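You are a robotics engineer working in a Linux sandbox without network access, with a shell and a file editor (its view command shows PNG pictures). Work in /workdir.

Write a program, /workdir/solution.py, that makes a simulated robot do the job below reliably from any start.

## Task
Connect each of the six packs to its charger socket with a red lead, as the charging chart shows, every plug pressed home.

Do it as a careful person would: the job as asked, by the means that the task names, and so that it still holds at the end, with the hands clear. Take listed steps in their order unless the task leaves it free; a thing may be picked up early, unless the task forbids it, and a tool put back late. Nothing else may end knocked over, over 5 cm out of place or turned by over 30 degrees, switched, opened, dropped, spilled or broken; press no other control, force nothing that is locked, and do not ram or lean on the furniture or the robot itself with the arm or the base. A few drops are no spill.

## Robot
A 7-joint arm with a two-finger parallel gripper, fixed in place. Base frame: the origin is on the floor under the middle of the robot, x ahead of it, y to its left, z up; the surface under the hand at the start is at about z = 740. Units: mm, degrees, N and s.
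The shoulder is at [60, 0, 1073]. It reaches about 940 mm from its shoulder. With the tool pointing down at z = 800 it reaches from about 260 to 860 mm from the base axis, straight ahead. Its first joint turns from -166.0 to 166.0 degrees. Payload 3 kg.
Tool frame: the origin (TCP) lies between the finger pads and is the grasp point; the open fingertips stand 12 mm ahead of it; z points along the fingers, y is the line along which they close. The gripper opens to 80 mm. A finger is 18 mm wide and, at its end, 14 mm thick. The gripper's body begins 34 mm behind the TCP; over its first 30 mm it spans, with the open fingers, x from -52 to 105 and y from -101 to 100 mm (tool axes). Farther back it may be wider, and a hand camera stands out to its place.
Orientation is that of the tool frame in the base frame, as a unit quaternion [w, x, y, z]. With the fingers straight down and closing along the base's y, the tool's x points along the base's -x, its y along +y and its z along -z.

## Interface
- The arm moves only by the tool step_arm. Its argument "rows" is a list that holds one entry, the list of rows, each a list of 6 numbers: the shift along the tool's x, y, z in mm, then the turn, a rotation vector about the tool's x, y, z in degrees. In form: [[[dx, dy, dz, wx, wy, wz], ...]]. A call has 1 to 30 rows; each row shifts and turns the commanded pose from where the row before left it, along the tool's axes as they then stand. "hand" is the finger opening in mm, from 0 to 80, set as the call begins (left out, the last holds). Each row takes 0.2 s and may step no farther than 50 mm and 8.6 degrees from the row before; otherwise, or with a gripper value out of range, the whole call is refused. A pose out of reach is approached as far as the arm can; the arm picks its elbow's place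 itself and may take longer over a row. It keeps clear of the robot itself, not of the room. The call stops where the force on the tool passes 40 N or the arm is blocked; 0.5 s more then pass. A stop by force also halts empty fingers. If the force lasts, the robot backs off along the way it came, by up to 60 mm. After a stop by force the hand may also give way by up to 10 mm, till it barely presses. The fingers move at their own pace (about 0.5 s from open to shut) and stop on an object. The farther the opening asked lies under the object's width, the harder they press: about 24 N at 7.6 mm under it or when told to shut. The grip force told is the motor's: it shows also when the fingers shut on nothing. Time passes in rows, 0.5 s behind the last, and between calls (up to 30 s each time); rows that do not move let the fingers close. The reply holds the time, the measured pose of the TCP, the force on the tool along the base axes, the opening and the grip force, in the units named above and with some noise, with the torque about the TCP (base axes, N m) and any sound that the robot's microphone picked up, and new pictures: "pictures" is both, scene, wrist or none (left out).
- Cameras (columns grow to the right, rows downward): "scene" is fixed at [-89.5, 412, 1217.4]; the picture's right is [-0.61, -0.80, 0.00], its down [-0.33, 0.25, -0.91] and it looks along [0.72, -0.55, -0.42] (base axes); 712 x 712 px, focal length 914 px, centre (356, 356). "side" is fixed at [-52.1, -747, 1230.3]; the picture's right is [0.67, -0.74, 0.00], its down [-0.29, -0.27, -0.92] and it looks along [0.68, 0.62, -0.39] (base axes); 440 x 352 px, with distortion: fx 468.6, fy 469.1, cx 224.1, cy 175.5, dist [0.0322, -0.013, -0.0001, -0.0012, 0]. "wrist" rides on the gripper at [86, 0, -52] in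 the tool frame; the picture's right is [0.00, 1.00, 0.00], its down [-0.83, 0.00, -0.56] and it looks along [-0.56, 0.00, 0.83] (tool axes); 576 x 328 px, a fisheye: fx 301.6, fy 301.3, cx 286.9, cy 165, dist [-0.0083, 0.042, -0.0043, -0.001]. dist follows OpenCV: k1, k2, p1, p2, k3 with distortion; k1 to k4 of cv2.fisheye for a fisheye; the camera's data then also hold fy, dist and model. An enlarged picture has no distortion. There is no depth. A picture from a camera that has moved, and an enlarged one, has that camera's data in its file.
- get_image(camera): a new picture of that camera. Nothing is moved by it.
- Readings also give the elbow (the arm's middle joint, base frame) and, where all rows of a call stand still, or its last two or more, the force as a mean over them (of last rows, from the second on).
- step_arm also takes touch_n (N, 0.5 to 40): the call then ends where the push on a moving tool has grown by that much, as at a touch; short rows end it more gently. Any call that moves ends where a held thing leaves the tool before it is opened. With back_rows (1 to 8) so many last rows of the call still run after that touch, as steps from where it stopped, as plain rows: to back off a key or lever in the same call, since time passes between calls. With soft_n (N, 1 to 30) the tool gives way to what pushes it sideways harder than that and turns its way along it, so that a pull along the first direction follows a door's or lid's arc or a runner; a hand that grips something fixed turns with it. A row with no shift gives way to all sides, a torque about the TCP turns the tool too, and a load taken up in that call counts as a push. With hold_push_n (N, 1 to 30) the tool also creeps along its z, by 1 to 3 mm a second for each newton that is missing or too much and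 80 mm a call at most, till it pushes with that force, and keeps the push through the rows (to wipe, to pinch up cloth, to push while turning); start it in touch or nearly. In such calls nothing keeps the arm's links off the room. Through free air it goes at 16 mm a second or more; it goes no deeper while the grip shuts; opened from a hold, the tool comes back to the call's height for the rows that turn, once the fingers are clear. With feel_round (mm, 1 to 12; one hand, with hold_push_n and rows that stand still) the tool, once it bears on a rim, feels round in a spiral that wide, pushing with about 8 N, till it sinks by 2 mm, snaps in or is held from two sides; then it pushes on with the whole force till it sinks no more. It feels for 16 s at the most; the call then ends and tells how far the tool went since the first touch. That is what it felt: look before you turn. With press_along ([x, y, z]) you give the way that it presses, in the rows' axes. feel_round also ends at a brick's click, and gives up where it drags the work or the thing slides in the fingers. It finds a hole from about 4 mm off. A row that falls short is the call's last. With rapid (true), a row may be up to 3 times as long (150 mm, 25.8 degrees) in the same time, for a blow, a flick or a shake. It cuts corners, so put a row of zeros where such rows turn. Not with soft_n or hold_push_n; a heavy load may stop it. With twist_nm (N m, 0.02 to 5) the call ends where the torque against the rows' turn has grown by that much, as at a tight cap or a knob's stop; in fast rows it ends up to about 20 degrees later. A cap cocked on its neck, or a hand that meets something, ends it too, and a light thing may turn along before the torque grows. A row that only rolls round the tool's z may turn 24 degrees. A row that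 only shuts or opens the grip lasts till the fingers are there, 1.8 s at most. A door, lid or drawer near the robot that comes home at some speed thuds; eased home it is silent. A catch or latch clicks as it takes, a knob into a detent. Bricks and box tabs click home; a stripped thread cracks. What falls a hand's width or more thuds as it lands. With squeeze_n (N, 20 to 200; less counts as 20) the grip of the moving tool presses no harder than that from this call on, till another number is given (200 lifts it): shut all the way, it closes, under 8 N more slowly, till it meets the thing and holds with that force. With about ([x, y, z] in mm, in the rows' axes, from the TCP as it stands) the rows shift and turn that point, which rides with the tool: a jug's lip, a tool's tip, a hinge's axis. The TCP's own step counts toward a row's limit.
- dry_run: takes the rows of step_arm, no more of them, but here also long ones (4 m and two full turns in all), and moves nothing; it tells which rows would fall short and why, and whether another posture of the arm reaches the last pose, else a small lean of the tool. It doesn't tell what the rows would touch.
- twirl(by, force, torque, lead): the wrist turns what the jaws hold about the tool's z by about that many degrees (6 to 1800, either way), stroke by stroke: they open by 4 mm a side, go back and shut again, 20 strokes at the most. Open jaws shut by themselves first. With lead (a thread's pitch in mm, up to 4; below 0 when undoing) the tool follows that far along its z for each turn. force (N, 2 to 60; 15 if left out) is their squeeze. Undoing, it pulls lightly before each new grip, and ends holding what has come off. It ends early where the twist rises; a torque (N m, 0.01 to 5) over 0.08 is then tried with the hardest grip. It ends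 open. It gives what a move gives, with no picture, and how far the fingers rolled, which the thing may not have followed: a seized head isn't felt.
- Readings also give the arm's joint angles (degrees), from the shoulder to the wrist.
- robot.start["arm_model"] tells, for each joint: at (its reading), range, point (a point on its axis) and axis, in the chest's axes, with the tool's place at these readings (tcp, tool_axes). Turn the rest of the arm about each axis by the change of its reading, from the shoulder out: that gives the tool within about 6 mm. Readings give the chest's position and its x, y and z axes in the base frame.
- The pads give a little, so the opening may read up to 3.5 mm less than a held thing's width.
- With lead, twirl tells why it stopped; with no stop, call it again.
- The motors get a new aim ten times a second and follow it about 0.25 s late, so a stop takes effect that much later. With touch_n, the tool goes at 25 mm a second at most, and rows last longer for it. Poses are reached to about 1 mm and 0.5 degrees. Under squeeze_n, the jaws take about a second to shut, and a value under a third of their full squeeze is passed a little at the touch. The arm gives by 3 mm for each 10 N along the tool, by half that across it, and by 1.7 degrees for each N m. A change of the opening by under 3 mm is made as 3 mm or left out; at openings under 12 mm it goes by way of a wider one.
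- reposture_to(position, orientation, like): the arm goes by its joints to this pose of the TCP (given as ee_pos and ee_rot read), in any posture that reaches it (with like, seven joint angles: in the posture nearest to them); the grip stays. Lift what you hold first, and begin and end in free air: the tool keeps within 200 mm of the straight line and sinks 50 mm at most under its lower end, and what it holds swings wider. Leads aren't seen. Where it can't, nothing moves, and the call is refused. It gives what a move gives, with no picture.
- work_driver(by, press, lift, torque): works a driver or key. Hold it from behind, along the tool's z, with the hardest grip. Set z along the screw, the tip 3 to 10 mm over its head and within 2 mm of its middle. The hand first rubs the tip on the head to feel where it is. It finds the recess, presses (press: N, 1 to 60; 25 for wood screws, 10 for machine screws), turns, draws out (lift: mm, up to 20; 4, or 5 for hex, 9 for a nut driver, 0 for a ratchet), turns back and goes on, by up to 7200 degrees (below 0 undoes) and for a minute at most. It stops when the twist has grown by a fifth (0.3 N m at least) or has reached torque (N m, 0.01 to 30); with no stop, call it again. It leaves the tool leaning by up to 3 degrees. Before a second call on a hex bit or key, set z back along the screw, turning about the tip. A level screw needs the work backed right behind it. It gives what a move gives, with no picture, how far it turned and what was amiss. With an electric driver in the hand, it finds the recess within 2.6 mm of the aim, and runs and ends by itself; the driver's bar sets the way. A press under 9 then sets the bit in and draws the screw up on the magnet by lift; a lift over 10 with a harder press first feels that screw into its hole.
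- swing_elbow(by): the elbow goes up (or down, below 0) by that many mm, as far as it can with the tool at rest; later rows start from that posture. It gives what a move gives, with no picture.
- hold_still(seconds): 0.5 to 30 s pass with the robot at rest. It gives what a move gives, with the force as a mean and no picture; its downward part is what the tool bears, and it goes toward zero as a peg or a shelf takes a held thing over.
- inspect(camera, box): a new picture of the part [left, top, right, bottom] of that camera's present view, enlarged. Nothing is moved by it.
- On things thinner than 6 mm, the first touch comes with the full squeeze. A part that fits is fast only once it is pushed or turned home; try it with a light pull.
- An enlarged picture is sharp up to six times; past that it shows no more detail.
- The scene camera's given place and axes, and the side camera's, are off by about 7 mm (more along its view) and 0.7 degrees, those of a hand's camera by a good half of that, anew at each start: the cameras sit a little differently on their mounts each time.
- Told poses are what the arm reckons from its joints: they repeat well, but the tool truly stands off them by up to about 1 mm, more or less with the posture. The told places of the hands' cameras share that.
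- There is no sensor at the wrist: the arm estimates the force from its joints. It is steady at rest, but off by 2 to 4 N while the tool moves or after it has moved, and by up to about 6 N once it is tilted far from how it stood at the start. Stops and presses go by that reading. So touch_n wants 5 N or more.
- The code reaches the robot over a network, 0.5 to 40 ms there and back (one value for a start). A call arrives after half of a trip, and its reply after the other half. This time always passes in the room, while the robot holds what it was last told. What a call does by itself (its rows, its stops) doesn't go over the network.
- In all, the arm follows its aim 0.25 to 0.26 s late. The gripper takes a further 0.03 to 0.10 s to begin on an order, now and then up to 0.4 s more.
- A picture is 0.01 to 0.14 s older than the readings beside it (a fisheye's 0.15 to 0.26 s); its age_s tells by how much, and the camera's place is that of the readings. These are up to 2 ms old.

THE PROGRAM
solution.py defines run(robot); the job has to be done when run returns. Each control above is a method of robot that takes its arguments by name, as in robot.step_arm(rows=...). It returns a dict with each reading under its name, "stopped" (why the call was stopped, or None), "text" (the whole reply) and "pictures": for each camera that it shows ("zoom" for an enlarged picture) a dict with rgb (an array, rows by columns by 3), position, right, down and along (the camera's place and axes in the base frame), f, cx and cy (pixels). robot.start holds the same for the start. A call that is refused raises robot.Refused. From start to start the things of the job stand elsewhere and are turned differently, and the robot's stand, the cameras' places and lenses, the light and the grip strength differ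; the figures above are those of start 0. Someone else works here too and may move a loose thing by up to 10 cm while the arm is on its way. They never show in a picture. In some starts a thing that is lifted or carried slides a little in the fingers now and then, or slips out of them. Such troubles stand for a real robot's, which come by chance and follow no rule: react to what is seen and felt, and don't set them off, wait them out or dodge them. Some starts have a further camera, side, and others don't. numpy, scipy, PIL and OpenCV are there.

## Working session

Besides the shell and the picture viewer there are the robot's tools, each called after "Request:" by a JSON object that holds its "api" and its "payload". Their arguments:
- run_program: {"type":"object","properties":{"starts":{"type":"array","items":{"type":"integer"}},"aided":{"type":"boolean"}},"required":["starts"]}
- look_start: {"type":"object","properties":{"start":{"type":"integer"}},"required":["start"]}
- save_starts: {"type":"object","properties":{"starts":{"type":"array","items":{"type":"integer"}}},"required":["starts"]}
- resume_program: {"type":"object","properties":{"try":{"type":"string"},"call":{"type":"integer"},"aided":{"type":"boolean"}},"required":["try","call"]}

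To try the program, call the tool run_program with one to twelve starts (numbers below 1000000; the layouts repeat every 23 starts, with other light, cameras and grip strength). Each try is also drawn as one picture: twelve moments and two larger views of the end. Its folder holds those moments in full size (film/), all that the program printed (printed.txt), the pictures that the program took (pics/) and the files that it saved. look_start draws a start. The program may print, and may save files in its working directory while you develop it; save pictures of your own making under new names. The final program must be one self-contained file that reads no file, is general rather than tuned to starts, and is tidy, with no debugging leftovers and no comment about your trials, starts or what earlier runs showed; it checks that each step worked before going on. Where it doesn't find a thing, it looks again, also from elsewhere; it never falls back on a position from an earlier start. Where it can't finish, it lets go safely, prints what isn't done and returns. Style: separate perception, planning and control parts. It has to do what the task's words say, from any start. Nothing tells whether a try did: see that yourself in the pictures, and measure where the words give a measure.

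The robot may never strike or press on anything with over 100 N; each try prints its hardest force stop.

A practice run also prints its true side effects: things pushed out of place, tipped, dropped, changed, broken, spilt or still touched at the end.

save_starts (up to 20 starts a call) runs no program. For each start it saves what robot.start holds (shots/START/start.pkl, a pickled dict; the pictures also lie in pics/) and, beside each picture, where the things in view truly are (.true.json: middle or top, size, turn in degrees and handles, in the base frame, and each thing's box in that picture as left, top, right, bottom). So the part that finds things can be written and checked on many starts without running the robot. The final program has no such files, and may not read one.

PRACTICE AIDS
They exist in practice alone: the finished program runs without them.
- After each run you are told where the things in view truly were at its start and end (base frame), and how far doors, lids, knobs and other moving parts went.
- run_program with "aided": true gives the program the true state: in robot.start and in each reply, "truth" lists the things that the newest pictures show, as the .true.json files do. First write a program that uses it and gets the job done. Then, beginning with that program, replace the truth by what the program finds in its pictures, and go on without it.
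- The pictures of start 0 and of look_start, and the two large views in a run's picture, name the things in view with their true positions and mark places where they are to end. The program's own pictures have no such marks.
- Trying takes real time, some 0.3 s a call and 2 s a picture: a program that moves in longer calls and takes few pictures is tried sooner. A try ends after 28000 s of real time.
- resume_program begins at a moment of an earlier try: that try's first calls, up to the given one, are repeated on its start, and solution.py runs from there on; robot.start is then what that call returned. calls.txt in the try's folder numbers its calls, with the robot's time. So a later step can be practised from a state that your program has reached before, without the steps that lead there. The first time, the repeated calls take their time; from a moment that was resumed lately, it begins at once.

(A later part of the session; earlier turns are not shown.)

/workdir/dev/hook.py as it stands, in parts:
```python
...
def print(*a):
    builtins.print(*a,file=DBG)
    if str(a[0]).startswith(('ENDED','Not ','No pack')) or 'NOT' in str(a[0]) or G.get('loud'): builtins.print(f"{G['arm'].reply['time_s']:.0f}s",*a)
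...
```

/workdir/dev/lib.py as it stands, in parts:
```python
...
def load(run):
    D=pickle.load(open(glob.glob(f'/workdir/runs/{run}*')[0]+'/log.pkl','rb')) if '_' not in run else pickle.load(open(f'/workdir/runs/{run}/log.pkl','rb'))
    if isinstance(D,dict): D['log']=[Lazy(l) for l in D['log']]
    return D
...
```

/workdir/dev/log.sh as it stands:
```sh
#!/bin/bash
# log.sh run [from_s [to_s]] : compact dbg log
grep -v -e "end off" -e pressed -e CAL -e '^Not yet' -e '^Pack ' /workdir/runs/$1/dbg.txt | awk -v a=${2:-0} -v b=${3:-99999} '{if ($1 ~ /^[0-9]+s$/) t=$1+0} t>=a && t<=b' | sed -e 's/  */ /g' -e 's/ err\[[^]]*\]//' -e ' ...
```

```bash
cd /workdir; cat src/a_head.py src/b_view.py src/c_station.py; ls runs/058_start126 runs/058_start126/film; cat dev/build.sh
```

```text
"""Connect six battery packs to their charger sockets, as the charging chart shows.

The plugs lie flat and the sockets face up.  So each lead is first laid out in
front of the packs.  There one plug is gripped steeply, swivelled upright in the
fingers with its tip on the table, measured in the hand and pressed into a pack.
The cable is then traced to its other plug, which goes into the charger likewise.

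Lengths are in mm and angles in degrees.  After the survey everything is told in
the station frame: origin on the table under the middle of the row of pack
sockets, x towards the charger, y to the left, z up.  A tool pose is a position,
a heading (the way the tool's x, and so its camera, points), a tilt (by which
the fingers point towards the heading) and a lean (to the side).
"""
import itertools
from collections import Counter
from contextlib import suppress
from dataclasses import dataclass, replace

import cv2
import numpy as np
from scipy import ndimage
from scipy.optimize import least_squares, linear_sum_assignment
from scipy.spatial.distance import cdist
from scipy.spatial.transform import Rotation

# ---------------------------------------------------------------------------
# Shapes of the things and of the hand
# ---------------------------------------------------------------------------

TABLE_GUESS = 740.0
PITCH = 50.0
ROW_GAP = 97.3
PACK_TOP = 33.0
CHARGER_TOP = 51.0
PACK_FRONT = -17.0
CHARGER_BACK = 165.0
SOCKET_RIM = (16.1, 8.8)
# Lowest and highest corners of the packs, their strap, their plate, the charger, its feet and the chart.
STATION_BOXES = [((PACK_FRONT, -146, 0), (57, 146, PACK_TOP)), ((21, -160, 0), (31, 160, 40)),
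                 ((-26, -163, 0), (66, 163, 4)), ((76, -153, 0), (CHARGER_BACK, 153, CHARGER_TOP)),
                 ((108, -178, 0), (137, 178, 7)), ((275, -700, 0), (500, 400, 0.5))]
SOLID_BOXES = [STATION_BOXES[0], STATION_BOXES[3]]
WORK_REACH = (330.0, 520.0)

# A plug's frame has its origin at the tip, x out of the nose and y across the width.
# Its parts: from x, to x, width, thickness, chamfer of the +y side, radius of the edges.
PLUG_PARTS = ((-9.0, 0.0, 13.6, 6.6, 1.4, 1.0),
              (-19.0, -7.1, 15.7, 7.4, 1.9, 0.0),
              (-32.2, -16.5, 16.8, 9.6, 0.0, 1.2))
PLUG_LENGTH, PLUG_WIDTH, PLUG_THICKNESS = 32.2, 17.0, 10.0
BOOT_END, BOOT_RADIUS = 38.7, 3.9
CABLE_RADIUS = 2.4
CABLE_LENGTH = 218.0
STRIDE = 5.0
SPAN = 0.69  # how far a cable reaches with ease, as a share of its length
GRIP_BEHIND_TIP = 24.5
HOME_DEPTH = 8.3

CAMERA_AT = np.array([86.0, 0.0, -52.0])
CAMERA_ALONG = np.array([-0.562, 0.0, 0.827])
SHOULDER = np.array([60.0, 0.0, 1073.0])
TRAVEL_HEIGHT = 175.0
LAY_OUT_X = -135.0
STEEPEST_TILT = 46.0
GIVE = 0.35  # mm by which the arm gives for each newton
MOST_STEPS = 45
UP = np.array([0.0, 0.0, 1.0])


class Trouble(Exception):
    """A step did not work."""


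# ---------------------------------------------------------------------------
# Geometry
# ---------------------------------------------------------------------------

def vec(*values):
    return np.array(values, float)


def unit(v):
    return v / (np.linalg.norm(v, axis=-1, keepdims=True) + 1e-12)


def turn(rotvec):
    return Rotation.from_rotvec(rotvec, degrees=True).as_matrix()


def towards(heading):
    return vec(np.cos(np.radians(heading)), np.sin(np.radians(heading)), 0)


def heading_of(v):
    return float(np.degrees(np.arctan2(v[1], v[0])))


def nearest_turn(angle, to):
    """The angle, give or take whole turns, that lies nearest to another."""
    return angle + 360 * round((to - angle) / 360)


def box_points(low, high, spacing):
    sides = [np.linspace(a, b, max(2, int((b - a) / spacing) + 1)) for a, b in zip(low, high)]
    return np.stack(np.meshgrid(*sides), -1).reshape(-1, 3)


def box_distance(points, boxes):
    """How far each point lies from the nearest box; below zero inside it."""
    low, high = np.moveaxis(np.array(boxes, float), 1, 0)
    beyond = np.maximum(low - points[..., None, :], points[..., None, :] - high)
    return (np.linalg.norm(np.maximum(beyond, 0), axis=-1) + np.minimum(beyond.max(-1), 0)).min(-1)


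def tool_axes(heading, tilt=0.0, lean=0.0):
    return Rotation.from_euler("ZYX", [heading, -tilt, 180 + lean], degrees=True).as_matrix()


def pose_at(place, heading, tilt=0.0, lean=0.0):
    return vec(*place, heading, tilt, lean)


def raised(pose, by):
    return pose + vec(0, 0, by, 0, 0, 0)


def at_level(pose, z):
    return raised(pose, z - pose[2])


@dataclass
class Frame:
    """A place and three axes (the columns of a matrix)."""
    origin: np.ndarray
    axes: np.ndarray

    def outward(self, points):
        return np.asarray(points, float) @ self.axes.T + self.origin

    def inward(self, points):
        return (np.asarray(points, float) - self.origin) @ self.axes

    def carry(self, inner):
        return Frame(self.outward(inner.origin), self.axes @ inner.axes)

    def relative(self, outer):
        return Frame(self.inward(outer.origin), self.axes.T @ outer.axes)


def level_frame(x, y, z, heading):
    return Frame(vec(x, y, z), turn([0, 0, heading]))


def tool_frame(pose):
    return Frame(pose[:3], tool_axes(*pose[3:]))


def nominal_sockets():
    """The six pack sockets and the six charger sockets, each row from the left."""
    return np.array([[x, (2.5 - k) * PITCH, z]
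                     for x, z in ((0, PACK_TOP), (ROW_GAP, CHARGER_TOP)) for k in range(6)])


# ---------------------------------------------------------------------------
# Perception: pictures
# ---------------------------------------------------------------------------

@dataclass
class View:
    """An enlarged picture of the hand camera, with the tool's pose as it was taken."""
    rgb: np.ndarray
    tool: Frame
    told: Frame
    focal: float
    centre: np.ndarray
    mount: np.ndarray

    def camera(self, mount=None):
        """The camera's pose, put right by the measured error of its mount."""
        mount = self.mount if mount is None else mount
        return self.tool.carry(Frame(self.told.origin + mount[:3], turn(mount[3:]) @ self.told.axes))

    def project(self, points, mount=None):
        local = self.camera(mount).inward(points)
        return local[..., :2] / np.maximum(local[..., 2:], 1.0) * self.focal + self.centre

    def rays(self, pixels):
        flat = (np.asarray(pixels, float) - self.centre) / self.focal
        return np.concatenate([flat, np.ones_like(flat[..., :1])], -1) @ self.camera().axes.T

    def at_height(self, pixels, z):
        eye, rays = self.camera().origin, self.rays(pixels)
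        return eye + rays * (z - eye[2]) / np.minimum(rays[..., 2:], -1e-3)

    def shows(self, pixels, margin=0):
        size = np.array(self.rgb.shape[1::-1])
        return ((pixels >= margin) & (pixels <= size - 1 - margin)).all(-1)

    def colours(self, points):
        return sample(self.rgb, self.project(points))


def sample(image, pixels):
    """The image's values at pixel positions of any shape; zero outside it."""
    flat = np.asarray(pixels, np.float32).reshape(-1, 2)
    padded = np.zeros(((len(flat) // 1024 + 1) * 1024, 2), np.float32)
    padded[:len(flat)] = flat
    values = cv2.remap(image, padded.reshape(-1, 1024, 2), None, cv2.INTER_LINEAR)
    return values.reshape((-1,) + image.shape[2:])[:len(flat)].reshape(
        np.shape(pixels)[:-1] + image.shape[2:])


def ramp(values, low, high):
    return np.clip((values - low) / (high - low), 0, 1)


def white_balance(rgb):
    """Gains that make the table, which fills most of an overview, grey."""
    pixels = rgb.reshape(-1, 3).astype(np.float32)
    top = pixels.max(1)
    grey = pixels[(top > 70) & (top < 245) & (top - pixels.min(1) < 0.25 * top)]
    if len(grey) < 1000:
        return np.ones(3, np.float32)
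    return np.median(grey.mean(1, keepdims=True) / grey, axis=0).astype(np.float32)


def hue_saturation(rgb):
    hsv = cv2.cvtColor(np.asarray(rgb, np.float32).reshape(-1, 1, 3), cv2.COLOR_RGB2HSV)
    hsv = hsv.reshape(np.shape(rgb))
    return (hsv[..., 0] + 60) % 360 - 60, hsv[..., 1] * hsv[..., 2] / (hsv[..., 2] + 8)


def yellowness(rgb):
    hue, saturation = hue_saturation(rgb)
    return (ramp(hue, 25, 31) * ramp(hue, 58, 50) * ramp(saturation, 0.17, 0.42)).astype(np.float32)


def redness(rgb):
    hue, saturation = hue_saturation(rgb)
    return (ramp(hue, -25, -15) * ramp(hue, 22, 15) * ramp(saturation, 0.25, 0.5)).astype(np.float32)


def black_out(view, shapes):
    """Blacken the yellow where convex shapes, each given by its corners, show in a view."""
    mask = np.zeros(view.rgb.shape[:2], np.uint8)
    for corners in shapes:
        cv2.fillConvexPoly(mask, cv2.convexHull(view.project(corners).round().astype(np.int32)), 1)
    view.rgb[(mask > 0) & ndimage.binary_dilation(yellowness(view.rgb) > 0.15)] = 0


def blobs(mask, least):
    """The pixels (column, row) of each connected part of a mask."""
    labels, _ = ndimage.label(mask)
    found = []
    for number, window in enumerate(ndimage.find_objects(labels), 1):
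        rows, columns = np.nonzero(labels[window] == number)
        if len(rows) >= least:
            found.append(np.stack([columns + window[1].start, rows + window[0].start], 1).astype(float))
    return found


# ---------------------------------------------------------------------------
# Perception: the sockets
# ---------------------------------------------------------------------------

def yellow_marks(view):
    """The pixel in the middle of each yellow patch."""
    return np.array([part.mean(0) for part in blobs(yellowness(view.rgb) > 0.4, 25)]).reshape(-1, 2)


def find_station(view, table):
    """The station's frame, from the two rows of yellow socket frames; None if not in view."""
    marks = yellow_marks(view)
    if len(marks) < 8:
        return None
    on_packs = view.at_height(marks, table + PACK_TOP)[:, :2]
    on_charger = view.at_height(marks, table + CHARGER_TOP)[:, :2]
    sockets = nominal_sockets()
    best, best_score = None, 7.0
    for a, b in itertools.permutations(on_charger, 2):
        span = np.linalg.norm(a - b)
        steps = round(span / PITCH)
        heading = heading_of(a - b) - 90
        if not 2 <= steps <= 5 or abs(span / steps - PITCH) > 3 or towards(heading)[:2] @ unit(a + b) < 0:
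            continue
        axes = turn([0, 0, heading])
        for first in range(6, 12 - steps):
            middle = axes @ (sockets[first] + sockets[first + steps]) / 2
            frame = Frame(vec(*((a + b) / 2 - middle[:2]), table), axes)
            expected = frame.outward(sockets)[:, None, :2]
            misses = np.r_[np.linalg.norm(expected[:6] - on_packs, axis=2).min(1),
                           np.linalg.norm(expected[6:] - on_charger, axis=2).min(1)]
            score = np.clip(1 - (misses / 12) ** 2, 0, 1).sum()
            if score > best_score:
                best, best_score = frame, score
    return best


def rough_shift(view, places):
    """By how much the yellow frames in a view lie off these places of the sockets."""
    marks = yellow_marks(view)
    shifts = [min(view.at_height(marks, place[2]) - place, key=np.linalg.norm, default=np.zeros(3))
              for place in places if view.shows(view.project(place), 20)]
    return np.median(shifts, 0) if shifts else np.zeros(3)


def measure_socket(view, place, axes, reach):
    """The pixel of a socket's middle, from the edges of its rim; None if they are not clear."""
    grid = np.arange(-140, 141) / 10
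    points = place + grid[:, None, None] * axes[:, 0] + grid[None, :, None] * axes[:, 1]
    if not view.shows(view.project(points[::280, ::280])).all():
        return None
    colours = view.colours(points)
    warm = colours[..., 0] - colours[..., 2]
    profiles = warm[:, abs(grid) < 2.5].mean(1), warm[abs(grid) < 5].mean(0)
    middle = []
    for profile, size in zip(profiles, SOCKET_RIM):
        slope = ndimage.gaussian_filter1d(profile, 3, order=1)
        apart = round(size * 5)
        shifts = np.nonzero(abs(grid) <= reach)[0]
        centre = shifts[np.argmax(np.minimum(-slope[shifts - apart], slope[shifts + apart]))]
        edges = []
        for side in (-1, 1):
            window = slice(centre + side * apart - 10, centre + side * apart + 11)
            weight = np.clip(side * slope[window], 0, None) ** 2
            if weight.max() < 1:
                return None
            edges.append(weight @ grid[window] / weight.sum())
        if abs(edges[1] - edges[0] - size) > 0.7:
            return None
        middle.append(np.mean(edges))
    return view.project(place + axes[:, :2] @ middle)


def seen_empty(views, place):
    """Whether the bare rim of a socket shows in at least two of these views."""
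    return sum(measure_socket(view, place, np.eye(3), 1.5) is not None for view in views) >= 2


def calibrate(views, station):
    """Fit the station's frame, the rows' places in it and the error of the camera's mount."""
    def unpack(x):
        frame = station.carry(level_frame(*x[6:10]))
        sockets = nominal_sockets()
        middle = sockets[6:].mean(0)
        sockets[6:] = level_frame(*(middle + x[10:13]), x[13]).outward(sockets[6:] - middle)
        return x[:6], frame, sockets

    def misses(x, seen):
        mount, frame, sockets = unpack(x)
        places = frame.outward(sockets)
        out = [x[:3] / 30, x[3:6] / 3, x[10:14] / 3]
        for view, numbers, pixels in seen:
            distance = np.linalg.norm(places[numbers] - view.camera().origin, axis=1, keepdims=True)
            out.append(((view.project(places[numbers], mount) - pixels) * distance / view.focal).ravel())
        return np.concatenate(out)

    x = np.r_[views[0].mount, np.zeros(8)]
    for reach in (4.5, 4.0, 3.0, 1.5):
        mount, frame, sockets = unpack(x)
        seen = []
        for view in views:
            view.mount = mount
            places = frame.outward(sockets)
            if reach > 4:
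                places += rough_shift(view, places)
            found = {k: measure_socket(view, place, frame.axes, reach) for k, place in enumerate(places)}
            numbers = [k for k in found if found[k] is not None]
            if numbers:
                seen.append((view, numbers, np.array([found[k] for k in numbers])))
        if not seen:
            return None
        fit = least_squares(misses, x, args=(seen,), loss="soft_l1", f_scale=0.3)
        x = fit.x
    if sum(len(numbers) >= 3 for _, numbers, _ in seen) < len(views) - 1 or np.median(abs(fit.fun)) > 0.5:
        return None
    return unpack(x)

runs/058_start126:
calls.txt
dbg.txt
film
film.png
log.pkl
pics
printed.txt
solution.py

runs/058_start126/film:
00_0s.png
01_217s.png
02_534s.png
03_833s.png
04_1012s.png
05_1274s.png
06_1427s.png
07_1507s.png
08_1583s.png
09_1641s.png
10_1719s.png
11_1744s.png
#!/bin/bash
# build.sh test.py  -> dev build; build.sh -> final
cd /workdir
if [ -z "$1" ]; then cat src/*.py > solution.py; else cat src/*.py dev/hook.py "$@" > solution.py; fi
python3 -m py_compile solution.py
```

```bash
cd /workdir; cat src/d_plugs.py src/e_chart.py src/h_arm.py
```

```text
# ---------------------------------------------------------------------------
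# Perception: the plugs
# ---------------------------------------------------------------------------

def part_corners(back, front, width, thickness, chamfer, radius):
    y, z = width / 2 - radius, thickness / 2 - radius
    section = [(-y, z), (y - chamfer, z), (y, z - chamfer)]
    return np.array([(x, across, side * up) for x in (back + radius, front - radius)
                     for across, up in section for side in (-1, 1)])


PLUG_CORNERS = np.array([part_corners(*part) for part in PLUG_PARTS])
NO_ROLL = [0, 1, 2, 4, 5]


def plug_frame(middle, heading, pitch=0.0, roll=0.0):
    """The frame of a plug whose nose dips by the pitch."""
    axes = turn([0, 0, heading]) @ turn([0, pitch, 0]) @ turn([roll, 0, 0])
    return Frame(middle + axes[:, 0] * PLUG_LENGTH / 2, axes)


def along_plug(plug, behind_tip):
    return plug.origin - np.multiply.outer(behind_tip, plug.axes[:, 0])


def middle_of(plug):
    return along_plug(plug, PLUG_LENGTH / 2)


@dataclass
class Outline:
    """The edge of a yellow patch.  Where it is hidden, something may lie in front of the plug."""
    view: View
    pixels: np.ndarray
    hidden: np.ndarray
    patch: np.ndarray
    spacing: float

    def near(self, plug, within):
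        """The part of the outline that lies near a plug's silhouette."""
        keep = self.misses(plug) < within
        return Outline(self.view, self.pixels[keep], self.hidden[keep], self.patch, self.spacing)

    def misses(self, plug):
        """How far each pixel of the edge lies outside the plug's silhouette, in mm."""
        camera = self.view.camera()
        local = camera.inward(plug.outward(PLUG_CORNERS))
        corners = local[..., :2] / local[..., 2:]
        edge = (self.pixels - self.view.centre) / self.view.focal
        distances = []
        for part, flat, depth in zip(PLUG_PARTS, corners, local[..., 2].mean(1)):
            hull = flat[cv2.convexHull((flat * 1000).astype(np.float32), returnPoints=False)[:, 0]]
            normals = unit(np.roll(hull, -1, 0) - hull) @ [[0, -1], [1, 0]]
            distances.append((edge @ normals.T - (hull * normals).sum(1)).max(1) * depth - part[5])
        distance = np.min(distances, 0)
        return np.where(self.hidden, np.maximum(distance, 0), distance)

    def boot_seen(self, plug):
        """How well the colours behind a plug fit its black boot and red cable, from 0 to 1."""
        across = np.linspace(-3, 3, 7)[:, None, None] * plug.axes[:, 1]
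        colours = self.view.colours(along_plug(plug, np.arange(34.0, 48.0)) + across)
        yellow = np.median(sample(self.view.rgb, self.patch)[:, 0])
        black = ramp(colours[:, :4].max(-1), 0.45 * yellow, 0.3 * yellow)
        return float(np.sort(black, 0)[-3:].mean() + np.sort(redness(colours[:, 7:]), 0)[-2:].mean()) / 2


def yellow_outlines(view, depth, on_table=True):
    """The outlines of all yellow (not orange) patches of about a plug's size, at about this distance.

    On the table, patches that only a cable parts count as one."""
    per_mm = view.focal / depth
    rgb = cv2.GaussianBlur(view.rgb, (0, 0), 0.7)
    yellow, red = yellowness(rgb) > 0.3, redness(rgb) > 0.5
    warmth = rgb[..., 0] - rgb[..., 2]

    def disc(radius):
        return cv2.getStructuringElement(cv2.MORPH_ELLIPSE, (2 * int(radius * per_mm + 0.5) + 1,) * 2)

    def seamless(mask):
        return cv2.morphologyEx(mask.astype(np.uint8), cv2.MORPH_CLOSE, disc(0.3))

    core = cv2.morphologyEx(seamless(yellow), cv2.MORPH_OPEN, disc(0.9))
    if on_table:
        gaps = cv2.morphologyEx(core, cv2.MORPH_CLOSE, disc(5)) & cv2.dilate(red.astype(np.uint8), disc(1.5))
        rows, columns = np.nonzero(gaps & ~core)
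        off_packs = box_distance(view.at_height(np.stack([columns, rows], 1), PACK_TOP), STATION_BOXES[:1]) > 1
        core[rows[off_packs], columns[off_packs]] = 1
    outlines = []
    for patch in blobs(core, 110 * per_mm ** 2):
        columns, rows = patch.astype(int).T
        if np.median(hue_saturation(rgb[rows, columns])[0]) < 31:
            continue
        near = np.zeros(yellow.shape, np.uint8)
        near[rows, columns] = 1
        mask = seamless((cv2.dilate(near, disc(1.0)) > 0) & yellow & (warmth > 0.45 * np.median(warmth[rows, columns])))
        contours = cv2.findContours(mask, cv2.RETR_EXTERNAL, cv2.CHAIN_APPROX_NONE)[0]
        contours = [contour[:, 0] for contour in contours if len(contour) > 12 * per_mm]
        if not contours:
            continue
        every = int(0.7 * per_mm) + 1
        pixels = np.concatenate(contours).astype(float)[::every]
        smooth = cv2.GaussianBlur(mask.astype(np.float32), (0, 0), 1.5)
        outward = -unit(np.stack([sample(smooth, pixels + step) - sample(smooth, pixels - step)
                                  for step in np.eye(2)], 1))
        beyond = sample(rgb, pixels + outward * (1.5 + 0.8 * per_mm))
        hidden = (redness(beyond) > 0.3) | (beyond.max(1) < 0.3 * np.median(rgb[rows, columns, 0]))
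        outlines.append(Outline(view, pixels + 0.5 * outward, hidden, patch, every / per_mm))
    return outlines


def fit_plug(outlines, guess, free, extra=None):
    """Move a plug along and about its own axes (0 to 5) till it fills the outlines.

    Returns the plug and its mean miss.  extra gives further misses for a plug."""
    pivot = vec(-PLUG_LENGTH / 2, 0, 0)

    def moved(x):
        change = np.zeros(6)
        change[free] = x
        axes = turn(change[3:] * 4)
        return guess.carry(Frame(change[:3] + pivot - axes @ pivot, axes))

    def misses(x):
        plug = moved(x)
        return np.concatenate([outline.misses(plug) for outline in outlines] + ([extra(plug)] if extra else []))

    x = np.zeros(len(free))
    for scale in (2.0, 0.3):
        for _ in range(8):
            now = misses(x)
            slopes = np.stack([(misses(x + 0.02 * step) - now) / 0.02 for step in np.eye(len(x))], 1)
            weighted = slopes.T / (1 + (now / scale) ** 2)
            change = np.linalg.solve(weighted @ slopes + 0.05 * np.eye(len(x)), -weighted @ now)
            x += change / max(1, abs(change).max() / 4)
            if abs(change).max() < 0.03 * scale:
                break
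    seen = np.concatenate([~outline.hidden for outline in outlines])
    final = np.minimum(abs(misses(x)[:len(seen)]), 2)
    return moved(x), float(final.sum() / max(seen.sum(), 1)) + (seen.mean() < 0.25)


def fit_lying(outline):
    """The plug, lying flat on the table, that fits an outline best, and its miss."""
    points = outline.view.at_height(outline.patch, PLUG_THICKNESS / 2)
    axis = np.linalg.eigh(np.cov(points.T))[1][:, -1]
    fits = [fit_plug([outline], plug_frame(points.mean(0), heading_of(side * axis)), [0, 1, 5]) for side in (-1, 1)]
    return min(fits, key=lambda fit: fit[1] - 0.5 * outline.boot_seen(fit[0]))


def pitch_of(plug):
    return float(np.degrees(np.arcsin(-plug.axes[2, 0])))


def lowest_point(plug):
    return plug.outward(PLUG_CORNERS)[..., 2].min() - 1.0


def fit_anyhow(outlines, middle=None):
    """The plug, in any attitude, that fits outlines from one or more views, and its miss.

    Without a rough middle the plug is taken to touch the table."""
    def rate(plug, miss):
        return miss - 0.5 * np.mean([outline.boot_seen(plug) for outline in outlines])

    def on_table(plug):
        return [lowest_point(plug)] * 10

    guesses = []
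    for heading, pitch, roll in itertools.product(range(0, 360, 30), (0, 35, 65), (0, 60, 120)):
        place = middle
        if middle is None:
            height = -lowest_point(plug_frame(np.zeros(3), heading, pitch, roll))
            place = outlines[0].view.at_height(outlines[0].patch.mean(0), height)
        plug = plug_frame(place, heading, pitch, roll)
        guesses.append((rate(plug, np.mean([abs(outline.misses(plug)).mean() for outline in outlines]) / 3), plug))
    guesses.sort(key=lambda guess: guess[0])
    fits = [fit_plug(outlines, plug, list(range(6)), on_table if middle is None else None) for _, plug in guesses[:8]]
    best = min(fits, key=lambda fit: rate(*fit))
    flipped = best[0].carry(Frame(np.zeros(3), turn([180, 0, 0])))
    other = fit_plug(outlines, flipped, list(range(6)), on_table if middle is None else None)
    return min(best, other, key=lambda fit: rate(*fit))


def meeting_point(outlines):
    """Where the lines of sight to the patches come closest together."""
    rays = [unit(outline.view.rays(outline.patch.mean(0))) for outline in outlines]
    across = [np.eye(3) - np.outer(ray, ray) for ray in rays]
    return np.linalg.solve(sum(across), sum(a @ o.view.camera().origin for a, o in zip(across, outlines)))


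def outline_at(view, place, within, on_table=True):
    """The outline that lies nearest to a point as the view shows it, or None."""
    depth = view.camera().inward(place)[2]
    pixel = view.project(place)
    outlines = [(np.linalg.norm(outline.patch.mean(0) - pixel) * depth / view.focal, outline)
                for outline in yellow_outlines(view, depth, on_table)]
    off, nearest = min(outlines, key=lambda pair: pair[0], default=(np.inf, None))
    return nearest if off < within else None


def plug_near(view, plug):
    """A plug that touches the table, as a close view shows it near where it was; None if that is not clear."""
    outline = outline_at(view, middle_of(plug), 45)
    if outline is None or lowest_point(plug) > 4:
        return None
    now, miss = fit_anyhow([outline])
    return now if miss < 0.6 and now.axes[:, 0] @ plug.axes[:, 0] > 0.5 else None


def held_frame(grip, dip, roll):
    """A plug in the tool's frame, gripped at a point, its nose dipping from x towards z."""
    axes = turn([0, -dip, 0]) @ turn([180 + roll, 0, 0])
    return Frame(grip + GRIP_BEHIND_TIP * axes[:, 0], axes)


def dip_of(held):
    return float(np.degrees(np.arctan2(held.axes[2, 0], held.axes[0, 0])))


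def sharpened(view, pixels, plug):
    """An outline of these points near a plug's edge, moved to where the colours of its two sides mix evenly."""
    def outline(points):
        return Outline(view, points, np.zeros(len(points), bool), points, 0.0)

    outward = unit(np.stack([outline(pixels + step).misses(plug) - outline(pixels).misses(plug) for step in np.eye(2)], 1))
    profiles = sample(view.rgb, pixels[:, None] + np.arange(-6, 6.5, 0.5)[:, None] * outward[:, None])
    inside, outside = profiles[:, :4].mean(1), profiles[:, -4:].mean(1)
    contrast = inside - outside
    share = ((profiles - outside[:, None]) * contrast[:, None]).sum(2) / ((contrast ** 2).sum(1, keepdims=True) + 1)
    return outline(pixels + outward * (share.clip(0, 1).sum(1, keepdims=True) * 0.5 - 6.25))


def reach_of(held):
    """How far a held plug stands out beyond the TCP."""
    return held.outward(PLUG_CORNERS[0])[:, 2].max() + PLUG_PARTS[0][5]


def across_width(held):
    return abs(held.axes[1, 1]) > 0.5


def fit_roughly(outline, plug, free, extra):
    """Fit a plug to the part of an outline that lies near it; None if there is none."""
    for within in (7.0, 1.2):
        part = outline.near(plug, within)
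        if len(part.pixels) < 20:
            return None
        plug = fit_plug([part], plug, free, extra)[0]
    return plug


def fit_upright(outline, plug, extra):
    """Fit a held plug by its front half and by its boot, as its rear face mirrors the hand."""
    view = outline.view
    line = view.project(along_plug(plug, np.arange(22.0, 42.0, 0.1)) + [BOOT_RADIUS, 0, 0])
    red = sample(cv2.blur(view.rgb[..., 0], (9, 3)), line)
    black = red < 0.5 * np.median(red[:30])

    def boot(plug):
        base = along_plug(plug, PLUG_LENGTH) + BOOT_RADIUS * unit(np.cross([0, 1, 0], plug.axes[:, 0]))
        return [(view.project(base)[1] - line[np.argmax(black), 1]) / 10] * 6 + extra(plug)

    for within in (4.0, 1.0):
        part = outline.near(plug, within)
        front = part.pixels[(part.pixels[:, 1] < view.project(along_plug(plug, 13.0) + [4, 0, 0])[1]) & ~part.hidden]
        if len(front) < 15 or not black.any():
            return None
        plug = fit_plug([sharpened(view, front, plug)], plug, NO_ROLL, boot)[0]
    return plug


def fit_held(view, reach=None):
    """The plug between the fingers, in the tool's frame; None if it is not seen well.

    A plug that is gripped across its thickness shows its narrow side, which does not
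    tell its distance: for such a plug its reach beyond the TCP has to be given."""
    view = View(view.rgb, level_frame(0, 0, 0, 0), view.told, view.focal, view.centre, view.mount)
    outline = outline_at(view, vec(0, 0, 13), 25, on_table=False)
    if outline is None:
        return None

    def felt(plug):
        return [] if reach is None else [(reach_of(plug) - reach) / 4] * 30

    def fitting(plug):
        if plug is None or abs(plug.origin[1]) > 3 or (reach is not None and dip_of(plug) < 25):
            return 0.0
        return (abs(outline.misses(plug)[~outline.hidden]) < 0.35).sum() * outline.spacing

    rolls = (0, 180) if reach is None else (90, 270)
    plugs = [fit_roughly(outline, held_frame(vec(-4, 0, 7), dip, roll), NO_ROLL, felt)
             for dip in (15, 40, 65) for roll in rolls]
    guesses = [fit_roughly(outline, held_frame(vec(-6, 0, 7), 90, roll), [0, 1, 2], felt) for roll in rolls]
    upright = [fit_upright(outline, plug, felt) for plug in guesses + [max(plugs, key=fitting)] if plug is not None]
    upright = max((plug for plug in upright if plug is not None and dip_of(plug) > 68), key=fitting, default=None)
    best = max(plugs, key=fitting)
    if fitting(upright) > max(30, 0.75 * fitting(best)):
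        return Frame(upright.origin + [0.7, 0, 0], upright.axes)
    if fitting(best) < 35:
        return None
    part = outline.near(best, 0.8)
    first, last = view.project(along_plug(best, vec(17, 31)))[:, 1]
    shaded = (part.pixels[:, 1] > first) & (part.pixels[:, 1] < last)
    return fit_plug([sharpened(view, part.pixels[~shaded & ~part.hidden], best)], best, NO_ROLL, felt)[0]


def seat_of(views, home):
    """How far the back of a plug stands off the place that it has when home; None if no plug shows there.

    What is looked for is the edge between the yellow back and the black boot, on the side of each camera."""
    back, shifts = along_plug(home, PLUG_LENGTH), box_points((-8, -8, -2), (8, 8, 9), 0.5)
    edges = [np.zeros(len(shifts))]
    for view in views:
        if view.shows(view.project(back), 30):
            facing = heading_of(view.camera().origin - back)
            ring = np.array([towards(facing + angle) for angle in range(-90, 91, 30)])
            outer, inner = (view.colours(back + 0.9 * UP + shifts[:, None] + radius * ring) for radius in (4.0, 2.9))
            edges.append((yellowness(outer) * ramp(inner[..., 0] / (outer[..., 0] + 1), 0.9, 0.1)).mean(1))
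    edge = np.sort(edges, 0)[-3:].mean(0)
    return shifts[np.argmax(edge)] if edge.max() > 0.28 else None


def is_home(seat):
    return seat is not None and seat[2] < 1.8 and np.hypot(*seat[:2]) < 4.6


# ---------------------------------------------------------------------------
# Perception: the chart
# ---------------------------------------------------------------------------

def chart_colours(view):
    """The colours of the chart's swatches for the sockets 1 to 6; None if they are not all seen.

    The swatches stand in a row, and a red line leads from each up to its number."""
    rgb = cv2.GaussianBlur(view.rgb, (0, 0), 1.0)
    red = 1 - rgb[..., 1] / (rgb[..., 0] + 5)
    coloured = ndimage.binary_opening(hue_saturation(rgb)[1] > 0.35, iterations=4)
    marks = np.array([part.mean(0) for part in blobs(coloured, 300)]).reshape(-1, 2)
    marks = marks[view.at_height(marks, CHARGER_TOP)[:, 0] > CHARGER_BACK]
    leftward = view.camera().axes[1, :2]
    best, best_score = None, 9.0
    for a, b in itertools.permutations(marks, 2):
        for steps in range(3, 6):
            step = (b - a) / steps
            pitch = np.linalg.norm(step)
            if step @ leftward > -0.8 * pitch:
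                continue
            upward = vec(step[1], -step[0])
            line = (np.linspace(-0.3, 0.3, 25)[:, None, None] * step + np.linspace(0.7, 1.0, 6)[:, None] * upward)
            for first in range(6 - steps):
                slots = a + (np.arange(6) - first)[:, None] * step
                misses = np.linalg.norm(slots[:, None] - marks, axis=2).min(1) / pitch
                lines = sample(red, slots[:, None, None] + line).mean(2).max(1)
                score = ramp(misses, 0.4, 0.15).sum() + ramp(lines, 0.1, 0.25).sum()
                if score > best_score and view.shows(slots, pitch / 3).all():
                    best, best_score = slots, score
    return None if best is None else sample(cv2.GaussianBlur(rgb, (0, 0), 2.0), best)


def pack_colours(view):
    """The colours of the packs from the left, taken beside their sockets."""
    beside = np.array([(x, y, 0) for x in (-8, 0, 8) for y in (-16, -13, 13, 16)])
    return np.median(view.colours(nominal_sockets()[:6, None] + beside), axis=1)


def match_colours(packs, swatches):
    """For each pack the number (from 0) of the swatch of its colour; None if that is not clear."""
    def tint(colours):
        hue, saturation = hue_saturation(colours)
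        return ramp(saturation, 0.12, 0.3) * np.exp(1j * np.radians(hue))

    apart = abs(tint(packs)[:, None] - tint(swatches))
    chosen = linear_sum_assignment(apart)[1]
    return chosen.tolist() if apart[range(6), chosen].max() < 0.5 else None


# ---------------------------------------------------------------------------
# Control: the arm
# ---------------------------------------------------------------------------

class Arm:
    """Moves the tool through poses (x, y, z, heading, tilt, lean) of the working frame."""

    def __init__(self, robot):
        self.robot = robot
        self.frame = level_frame(0, 0, 0, 0)
        self.mount = np.zeros(6)
        self.gains = None
        self.sounds = []
        self.reply = robot.start
        self.aim = self.tool

    @property
    def tool(self):
        w, x, y, z = self.reply["ee_rot"]
        return self.frame.relative(Frame(vec(*self.reply["ee_pos"]), Rotation.from_quat([x, y, z, w]).as_matrix()))

    @property
    def pose(self):
        """The commanded pose; its heading counts the turns of the wrist."""
        joints = self.reply["joint angles"]
        wound = 180 + joints[0] + joints[2] - joints[6] - heading_of(self.frame.axes[:, 0])
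        heading, dip, roll = Rotation.from_matrix(self.aim.axes).as_euler("ZYX", degrees=True)
        return pose_at(self.aim.origin, nearest_turn(heading, wound), -dip, roll % 360 - 180)

    @property
    def force(self):
        return vec(*self.reply["force"]) @ self.frame.axes

    @property
    def opening(self):
        return self.reply["grip_width"]

    @property
    def holding(self):
        return 2.5 < self.opening < 25 and self.reply["gripper_force"] > 10

    def work_in(self, frame):
        """Make a frame, told in the present working frame, the working frame."""
        self.aim = frame.relative(self.aim)
        self.frame = self.frame.carry(frame)

    def _send(self, rows, end, **options):
        try:
            self.reply = self.robot.step_arm(rows=[rows], **options)
        except self.robot.Refused as refusal:
            return str(refusal)
        self.sounds += str(self.reply.get("heard") or "").replace(",", " ").split()
        short = "out of reach" in self.reply["text"] or np.linalg.norm(self.tool.origin - end.origin) > 18
        stopped = self.reply["stopped"] or ("it fell short" if short else None)
        self.aim = self.tool if stopped else end
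        return stopped

    def _rows(self, poses, step, swing):
        """The rows that lead through the poses in straight lines, and where each of them ends."""
        rows, aims, here = [], [self.aim], self.pose
        for pose in poses:
            change = pose - here
            count = int(max(np.linalg.norm(change[:3]) / step, abs(change[3:]).sum() / swing)) + 1
            for part in np.arange(1, count + 1) / count:
                wanted = aims[-1].relative(tool_frame(here + part * change))
                # The robot takes rows to a tenth; what is rounded off is made up in the next row.
                row = np.round([*wanted.origin, *Rotation.from_matrix(wanted.axes).as_rotvec(degrees=True)], 1)
                rows.append(row.tolist())
                aims.append(aims[-1].carry(Frame(row[:3], turn(row[3:]))))
            here = pose
        return rows, aims[1:]

    def can(self, *poses):
        """Whether the arm, from its present posture, can go through these few poses."""
        return "fall short" not in self.robot.dry_run(rows=[self._rows(poses, 200, 30)[0]])["text"]

    def move(self, *poses, step=40.0, swing=8.0, settle=0, **options):
        """Go through the poses.  Returns why it stopped short, or None."""
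        rows, aims = self._rows(poses, step, swing)
        rows += [[0.0] * 6] * settle
        aims += aims[-1:] * settle
        for first in range(0, len(rows), 30):
            stopped = self._send(rows[first:first + 30], aims[:first + 30][-1], **options)
            if stopped:
                return stopped
        return None

    def go(self, *poses, **options):
        """Go through the poses in free air, and make sure of getting there."""
        stopped = self.move(*poses, **options)
        if stopped:
            raise Trouble(f"the arm was stopped on its way ({stopped})")

    def stay(self, rows=1, **options):
        return self._send([[0.0] * 6] * rows, self.aim, **options)

    def unwind(self):
        """In free air, bring the elbow back into the arm's plane if it has wandered off sideways."""
        joints = self.reply["joint angles"]
        if abs(joints[2]) > 20:
            bearing = heading_of(self.reply["ee_pos"])
            wrist = 180 + bearing - self.pose[3] - heading_of(self.frame.axes[:, 0])
            like = [bearing, -15.0, 0.0, joints[3], 0.0, 55.0, float(wrist)]
            try:
                self.reply = self.robot.reposture_to(position=self.reply["ee_pos"], orientation=self.reply["ee_rot"], like=like)
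            except self.robot.Refused:
                return
            self.aim = self.tool

    def look(self, size, at=(288, 164)):
        """An enlarged picture of a square of the hand camera's view."""
        half = size // 2
        box = [max(at[0] - half, 0), max(at[1] - half, 0), min(at[0] + half, 576), min(at[1] + half, 328)]
        picture = self.robot.inspect(camera="wrist", box=box)["pictures"]["zoom"]
        if self.gains is None:
            self.gains = white_balance(picture["rgb"])
        axes = Rotation.from_matrix(np.array([picture[key] for key in ("right", "down", "along")]).T).as_matrix()
        told = self.tool.relative(self.frame.relative(Frame(vec(*picture["position"]), axes)))
        return View(picture["rgb"].astype(np.float32) * self.gains, self.tool, told,
                    picture["f"], vec(picture["cx"], picture["cy"]), self.mount)

    def way_to(self, goal):
        """The poses that lead to a goal over the top of the leads."""
        return [at_level(pose, TRAVEL_HEIGHT) for pose in (self.pose, goal) if pose[2] < TRAVEL_HEIGHT] + [goal]

    def travel(self, goal, **options):
        self.go(*self.way_to(goal), **options)
```

```bash
cd /workdir; dev/log.sh 058_start121 430 560; echo ----; dev/log.sh 058_start117 1000 1130; grep -A3 "TROUBLE" runs/058_start117/dbg.txt | cut -c1-260 | head; echo ----; dev/log.sh 058_start131 300 560;  dev/log.sh 058_start131 1150 1330; python3 - <<'EOF'
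import json,glob
f=sorted(glob.glob('/workdir/shots/*/pics/*scene*.true.json')+glob.glob('/workdir/shots/*/*scene*.true.json'))
print(len(f)); d=json.load(open(f[0])); d=d if isinstance(d,list) else list(d.values())[0]
print([t['name'] for t in d])
EOF
```

```text
 d92 px d94 d94 pk | 468s CHARGER 2 | 476s !measure_plug a place that has to be | 491s pick [-154 -74 12 103 0 0] w 3
523s plug [-158 -102 5] h-107 p-1 r-177 | 532s pick [-155 -93 15 252 46 0] w 16 d40 d89 d88 pk
----
 d88 d88 pk | 1038s CHARGER 1
1052s STOP go travel it fell short [85 -244 264 162 28 0] [ | 1052s !pick the arm was stopped on | 1070s pick [167 -173 14 99 20 0] w 3
1101s plug [-177 93 5] h124 p-0 r178 | 1109s pick [-172 85 15 123 46 0] w 16 d41 d88
1052s TROUBLE in pick the arm was stopped on its way (it fell short) [  85.1 -244.8  264.4  162.6   28.6    0.1] 20.8 [-25.6, 62.7, -7.6, 27.5, 0.2, 117.8, -13.3]
Not yet: the arm was stopped on its way (it fell short).
1070s pick [ 167.7 -173.7   14.8   99.7   20.     0. ] w 3.9 dz1.1 29.8
1101s plug [-177.8   93.1    5.3] h124 p-0 r178 err[ 0.2 -0.8  0.3] tilt90
----

302s UNWIND failed [36.9, -5.2, 21.2, 151.7, 72.0, 49.6, 45] [101.1, -6.7, -42.5, 152.2, 67.9, 44.0, 47] [-138 84 189 89 46 0] | 307s pick [-139 84 15 90 46 0] w 15
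308s SWIVEL moved [-110 84 0 110 0 0] [-139 84 15 90 0 0] d40 d79 d87 d87 pk | 358s PACK 4
374s trace 4 44 [-31 -133 21] h-110 p46 r0
381s plug [-30 -132 18] h-109 p55 r-160 | 389s pick [-24 -111 48 260 0 0] w 3
407s DRAWN [-131 13 175 163 0 0]
422s trace 4 44 [-137 7 23] h-178 p24 r0
428s plug [-136 9 17] h176 p36 r-110
435s near off2 [-136 10 15] h176 p33 r-112 | 437s pick [-132 7 30 190 19 -12] w 9 d38T d20T
456s STOP stand_up g stopped in row 17: the force on the t[-144 -13 15 240 -31 0] [0 0 1] 9.2 d-1 d109T | 462s !stand_up the plug would not sta
478s UNWIND failed [97.1, 0.1, -41.0, 119.0, 4.7, 85.5, 9] [97.1, 0.1, -41.0, 119.0, 4.7, 85.5, 9] [-85 4 310 179 25 0]
490s trace 4 44 [-133 0 20] h-175 p63 r0
496s plug [-128 5 19] h140 p74 r-175
504s near off5 [-126 4 17] h142 p60 r-5 | 506s pick [-131 8 34 138 -8 0] w 15 d59 d89 d90 pk | 548s CHARGER 2
 d26T d63T d40T d-1 d132T d119T d106T d48T d-1 d-1 | 1212s !measure_held the plug in the hand i
1237s trace 4 45 [-104 119 18] h-79 p71 r0
1243s plug [-104 122 19] h-71 p75 r73
1252s near off1 [-103 123 20] h-73 p74 r69 | 1254s pick [-111 120 32 218 -19 12] w 16 d60 d80 d81 d82 d83 d83 pk | 1321s CHARGER 1 c2:0.4/5
23Traceback (most recent call last):
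  File "<stdin>", line 4, in <module>
TypeError: 'float' object is not iterable
```

```bash
cd /workdir; for r in runs/05[5-8]_*; do dev/log.sh ${r#runs/} | tr '\n' ' ' | grep -oP 'pick \[[^]]*\] w (8|9|10) [^|]*\|[^|]{0,32}' | sed "s/^/${r#runs/} /" | cut -c1-190; done; python3 - <<'EOF'
import json,glob
f=sorted(glob.glob('/workdir/shots/*/pics/*scene*.true.json')+glob.glob('/workdir/shots/*/*scene*.true.json'))
d=json.load(open(f[0])); print(d.keys() if isinstance(d,dict) else '')
for k,v in d.items():
    if isinstance(v,list) and v and isinstance(v[0],dict): print([t['name'] for t in v])
EOF
```

```text
055_start80 pick [111 260 32 93 6 0] w 9 d39T d57T d86T d82T pk | 526s CHARGER 3 
055_start80 pick [-115 149 30 128 17 12] w 9 d51T d80T d86T d88T pk | 804s CHARGER 1 821s plug [-193 
056_start101 pick [57 -279 32 253 6 12] w 9 d45T d76T d86T d83T pk | 1049s CHARGER 4 1067s plug [23 
056_start108 pick [84 -175 35 261 0 12] w 9 d43T d76T d81T d83T d82T pk | 788s CHARGER 2 817s plug [270 -
056_start108 pick [-87 -210 30 253 23 0] w 9 d37T d71T d83T d86T d49T d84T pk | 1089s CHARGER 4 1115s plug [5 -
056_start111 pick [46 274 31 112 4 -12] w 9 d54T d86T d89T pk 434s HEARD ['pop'] let_go plug_into_charger [105 26 175 360 -0 -0] | 434s CHARGER 3 462s CHECK {} 3 
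056_start111 pick [68 -270 32 260 6 12] w 9 d79T d46T d91T d88T pk | 1464s CHARGER 4 p2:2.2/14 c3:0.
056_start111 pick [-47 67 21 362 0 0] w 9 1867s plug [-186 2 13] h-64 p22 r-66 1873s plug [-148 -113 10] h-95 p26 r30 | 1882s !pick the fingers did not
056_start111 pick [-152 -103 20 233 0 0] w 9 1950s plug [-180 -4 14] h-50 p23 r-51 1955s plug [-138 -118 15] h-94 p26 r-75 | 1966s pick [-138 -111 27 266 30
056_start113 pick [25 176 31 125 1 -12] w 9 d46T d85T d94T d89T px d103T d103T px d109T d106T px d110T d103T px d111T d111T d-1 d113T d113T d108T d96T d95T px d105T d102T px d105T d105T px d
056_start113 pick [-80 2 23 73 37 -22] w 9 d44T d90T d92T pk | 1194s CHARGER 5 c4:1.4/10 c5:1.
056_start93 pick [43 -180 31 249 2 12] w 9 d42T d77T d43T d123T d113T d50T d125T | 870s !stand_up the plug would n
056_start93 pick [-100 -127 33 203 -25 0] w 9 d45T d86T d85T pk | 954s CHARGER 2 c1:0.6/6 c2:1.6/
057_start118 pick [-92 175 32 100 0 12] w 9 d46T d46T d110T d97T d35T d41T d32T d97T pk | 1172s CHARGER 1 1191s plug [16 
057_start118 pick [-0 -75 53 180 0 0] w 9 1409s TILTED 4 [10 -0 0] | 1417s pick [97 -75 71 180 0 0] 
057_start118 pick [105 -88 81 247 10 0] w 9 1486s HEARD ['pop'] go carry_round [-89 -68 128 225 0 0] d45T d84T d86T | 1505s !plug_into_charger a plug
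057_start118 pick [27 31 100 104 10 0] w 8 d34T d92T d97T pk | 1707s CHARGER 4 1733s CHECK {11
057_start125 pick [119 246 30 82 12 0] w 9 d39T 669s STOP stand_up g stopped in row 8: the force on the to[-154 147 34 128 -29 -0] [2 -1 0] 9.2 d38T d84T d83T pk | 716s CHARGER 3 736s plug [
057_start125 pick [-0 -25 53 180 0 0] w 9 1413s TILTED 3 [7 -6 0] | 1421s pick [97 -25 71 180 0 0] 
057_start125 pick [-25 -180 31 307 0 12] w 9 d42T d88T d88T pk | 1765s CHARGER 6 p4:0.9/9 p5:0.9
057_start129 pick [-126 0 34 194 -0 -12] w 9 d61T d90T d86T pk | 488s CHARGER 2 508s plug [-60 2
057_start129 pick [-125 135 32 127 0 12] w 9 d41T d81T d30T d126T d113T d97T d97T pk | 1146s CHARGER 1 c2:0.6/4 1174s 
057_start129 pick [-84 -141 30 245 18 12] w 9 d74T d80T d86T d86T pk | 1401s CHARGER 6 c2:0.6/4 1425s 
057_start129 pick [-0 -125 53 180 0 0] w 9 1443s TILTED 5 [8 5 0] | 1451s pick [97 75 71 180 0 0] w
057_start130 pick [-130 22 29 169 23 0] w 9 d23T d88T d88T pk | 466s CHARGER 2 488s plug [-46 3
057_start130 pick [-0 125 53 180 0 0] w 9 1462s TILTED 0 [8 -5 0] p1:1.5/4 c2:0.5/4 | 1471s pick [97 -75 71 180 0 0] 
057_start130 pick [-96 -48 31 204 9 12] w 9 d40T d81T d92T d94T pk | 1812s CHARGER 4 p1:1.5/4 c6:1.5
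058_start115 pick [-0 -75 53 180 0 0] w 9 1247s RESEAT 4 [0 0 0] [] c1:0.8/4 c5:0.8/5 | 1255s pick [97 75 71 270 0 0] w
058_start117 pick [-0 75 53 180 0 0] w 9 1295s RESEAT 1 [0 0 0] [] | 1304s pick [97 -75 71 90 0 0] w
058_start119 pick [-0 -25 53 180 0 0] w 9 1335s RESEAT 3 [0 0 0] [] | 1343s pick [97 25 71 270 0 0] w
058_start120 pick [-0 -125 53 180 0 0] w 9 1276s RESEAT 5 [0 0 0] [] c2:0.7/5 | 1285s pick [97 25 71 270 0 0] w
058_start121 pick [-0 -125 53 180 0 0] w 9 1288s RESEAT 5 [0 0 0] [] | 1297s pick [97 25 71 270 0 0] w
058_start122 pick [-0 25 53 180 0 0] w 9 1244s RESEAT 2 [0 0 0] [] | 1253s pick [97 75 71 270 0 0] w
058_start123 pick [65 173 32 89 0 -22] w 8 d28T d82T d92T d92T pk | 249s CHARGER 5 270s plug [249 -
058_start123 pick [78 -176 30 267 0 12] w 9 d46T d60T d94T d93T pk | 508s CHARGER 2 528s plug [2 230
058_start123 pick [-0 75 53 180 0 0] w 9 1337s RESEAT 1 [0 0 0] [] c5:0.0/7 | 1345s pick [97 -74 71 90 0 0] w
058_start124 pick [-0 -125 53 180 0 0] w 9 1369s RESEAT 5 [0 0 0] [] c2:0.3/5 | 1378s pick [97 -75 71 90 0 0] w
058_start126 pick [-129 9 31 186 13 0] w 9 d59T d80T d83T d88T d87T pk | 485s CHARGER 2 505s plug [-191 
058_start126 pick [24 56 64 111 11 0] w 8 1216s HEARD ['pop', 'pop'] go carry_round [-90 17 128 135 -0 -0] d-1 d-1 | 1224s !measure_held the plug in
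058_start126 pick [-132 -11 19 162 46 0] w 9 d103T d100T d87T | 1663s !stand_up the plug would 
058_start128 pick [-0 75 53 180 0 0] w 9 1323s RESEAT 1 [0 0 0] [] | 1331s pick [97 24 71 270 0 0] w
058_start131 pick [-132 7 30 190 19 -12] w 9 d38T d20T 456s STOP stand_up g stopped in row 17: the force on the t[-144 -13 15 240 -31 0] [0 0 1] 9.2 d-1 d109T | 462s !stand_up the plug would
058_start131 pick [-68 162 30 121 22 0] w 8 1148s SWIVEL moved [-110 150 0 129 0 0] [-110 150 0 139 0 0] d26T d63T d40T d-1 d132T d119T d106T d48T d-1 d-1 | 1212s !measure_held the plug in
058_start131 pick [-0 -25 53 180 0 0] w 9 1582s RESEAT 3 [0 0 0] [] c2:0.4/5 | 1590s pick [97 -24 71 90 0 0] w
058_start134 pick [20 273 31 121 4 -12] w 9 d39T d81T d85T d84T px d84T pk | 659s CHARGER 3 c2:0.1/4 c3:0.1/
058_start134 pick [85 -263 32 271 7 12] w 9 d42T d40T d74T d79T d44T d101T d97T d97T pk | 952s CHARGER 4 c2:0.1/4 971s pl
058_start134 pick [-0 -25 53 180 0 0] w 9 1369s RESEAT 3 [0 0 0] [] | 1377s pick [97 75 71 270 0 0] w
dict_keys(['time_s', 'things'])
['charging lead', 'yellow plug', 'yellow plug', 'charging lead', 'yellow plug', 'yellow plug', 'charging lead', 'yellow plug', 'yellow plug', 'charging lead', 'yellow plug', 'yellow plug', 'charging lead', 'yellow plug', 'yellow plug', 'charging lead']
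```

```bash
cd /workdir; dev/build.sh; awk 'length>120{print FILENAME": "FNR": "length}' src/*.py; python3 - <<'EOF'
import ast,re
s=open('/workdir/solution.py').read();t=ast.parse(s)
names=[]
for n in t.body:
    if isinstance(n,(ast.FunctionDef,ast.ClassDef)):
        names.append(n.name)
        if isinstance(n,ast.ClassDef): names+=[m.name for m in n.body if isinstance(m,ast.FunctionDef)]
    elif isinstance(n,ast.Assign):
        for x in ast.walk(n.targets[0]):
            if isinstance(x,ast.Name): names.append(x.id)
    elif isinstance(n,(ast.Import,ast.ImportFrom)): names+=[a.asname or a.name for a in n.names]
used=[x.id for x in ast.walk(t) if isinstance(x,ast.Name) and isinstance(x.ctx,ast.Load)]+[x.attr for x in ast.walk(t) if isinstance(x,ast.Attribute)]
print('unused',[n for n in names if n not in used])
for f in ast.walk(t):
    if isinstance(f,ast.FunctionDef):
        loads={x.id for x in ast.walk(f) if isinstance(x,ast.Name) and isinstance(x.ctx,ast.Load)}
        st={x.id for x in ast.walk(f) if isinstance(x,ast.Name) and isinstance(x.ctx,ast.Store)}|{a.arg for a in f.args.args}
        u=st-loads-{'_','self'}
        if u: print(f.name,u)
print(len(s.splitlines()), re.findall(r'\n{4,}',s).__len__())
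EOF
python3 -m pycodestyle --max-line-length=120 solution.py 2>&1 | head
```

```text
src/d_plugs.py: 227: 123
src/f_cables.py: 139: 121
src/g_plan.py: 248: 123
src/g_plan.py: 412: 128
src/h_arm.py: 107: 128
src/i_skills.py: 245: 122
src/j_job.py: 40: 124
unused ['__init__', '__init__', '__init__', 'run']
2066 1
python3.13: No module named pycodestyle
```

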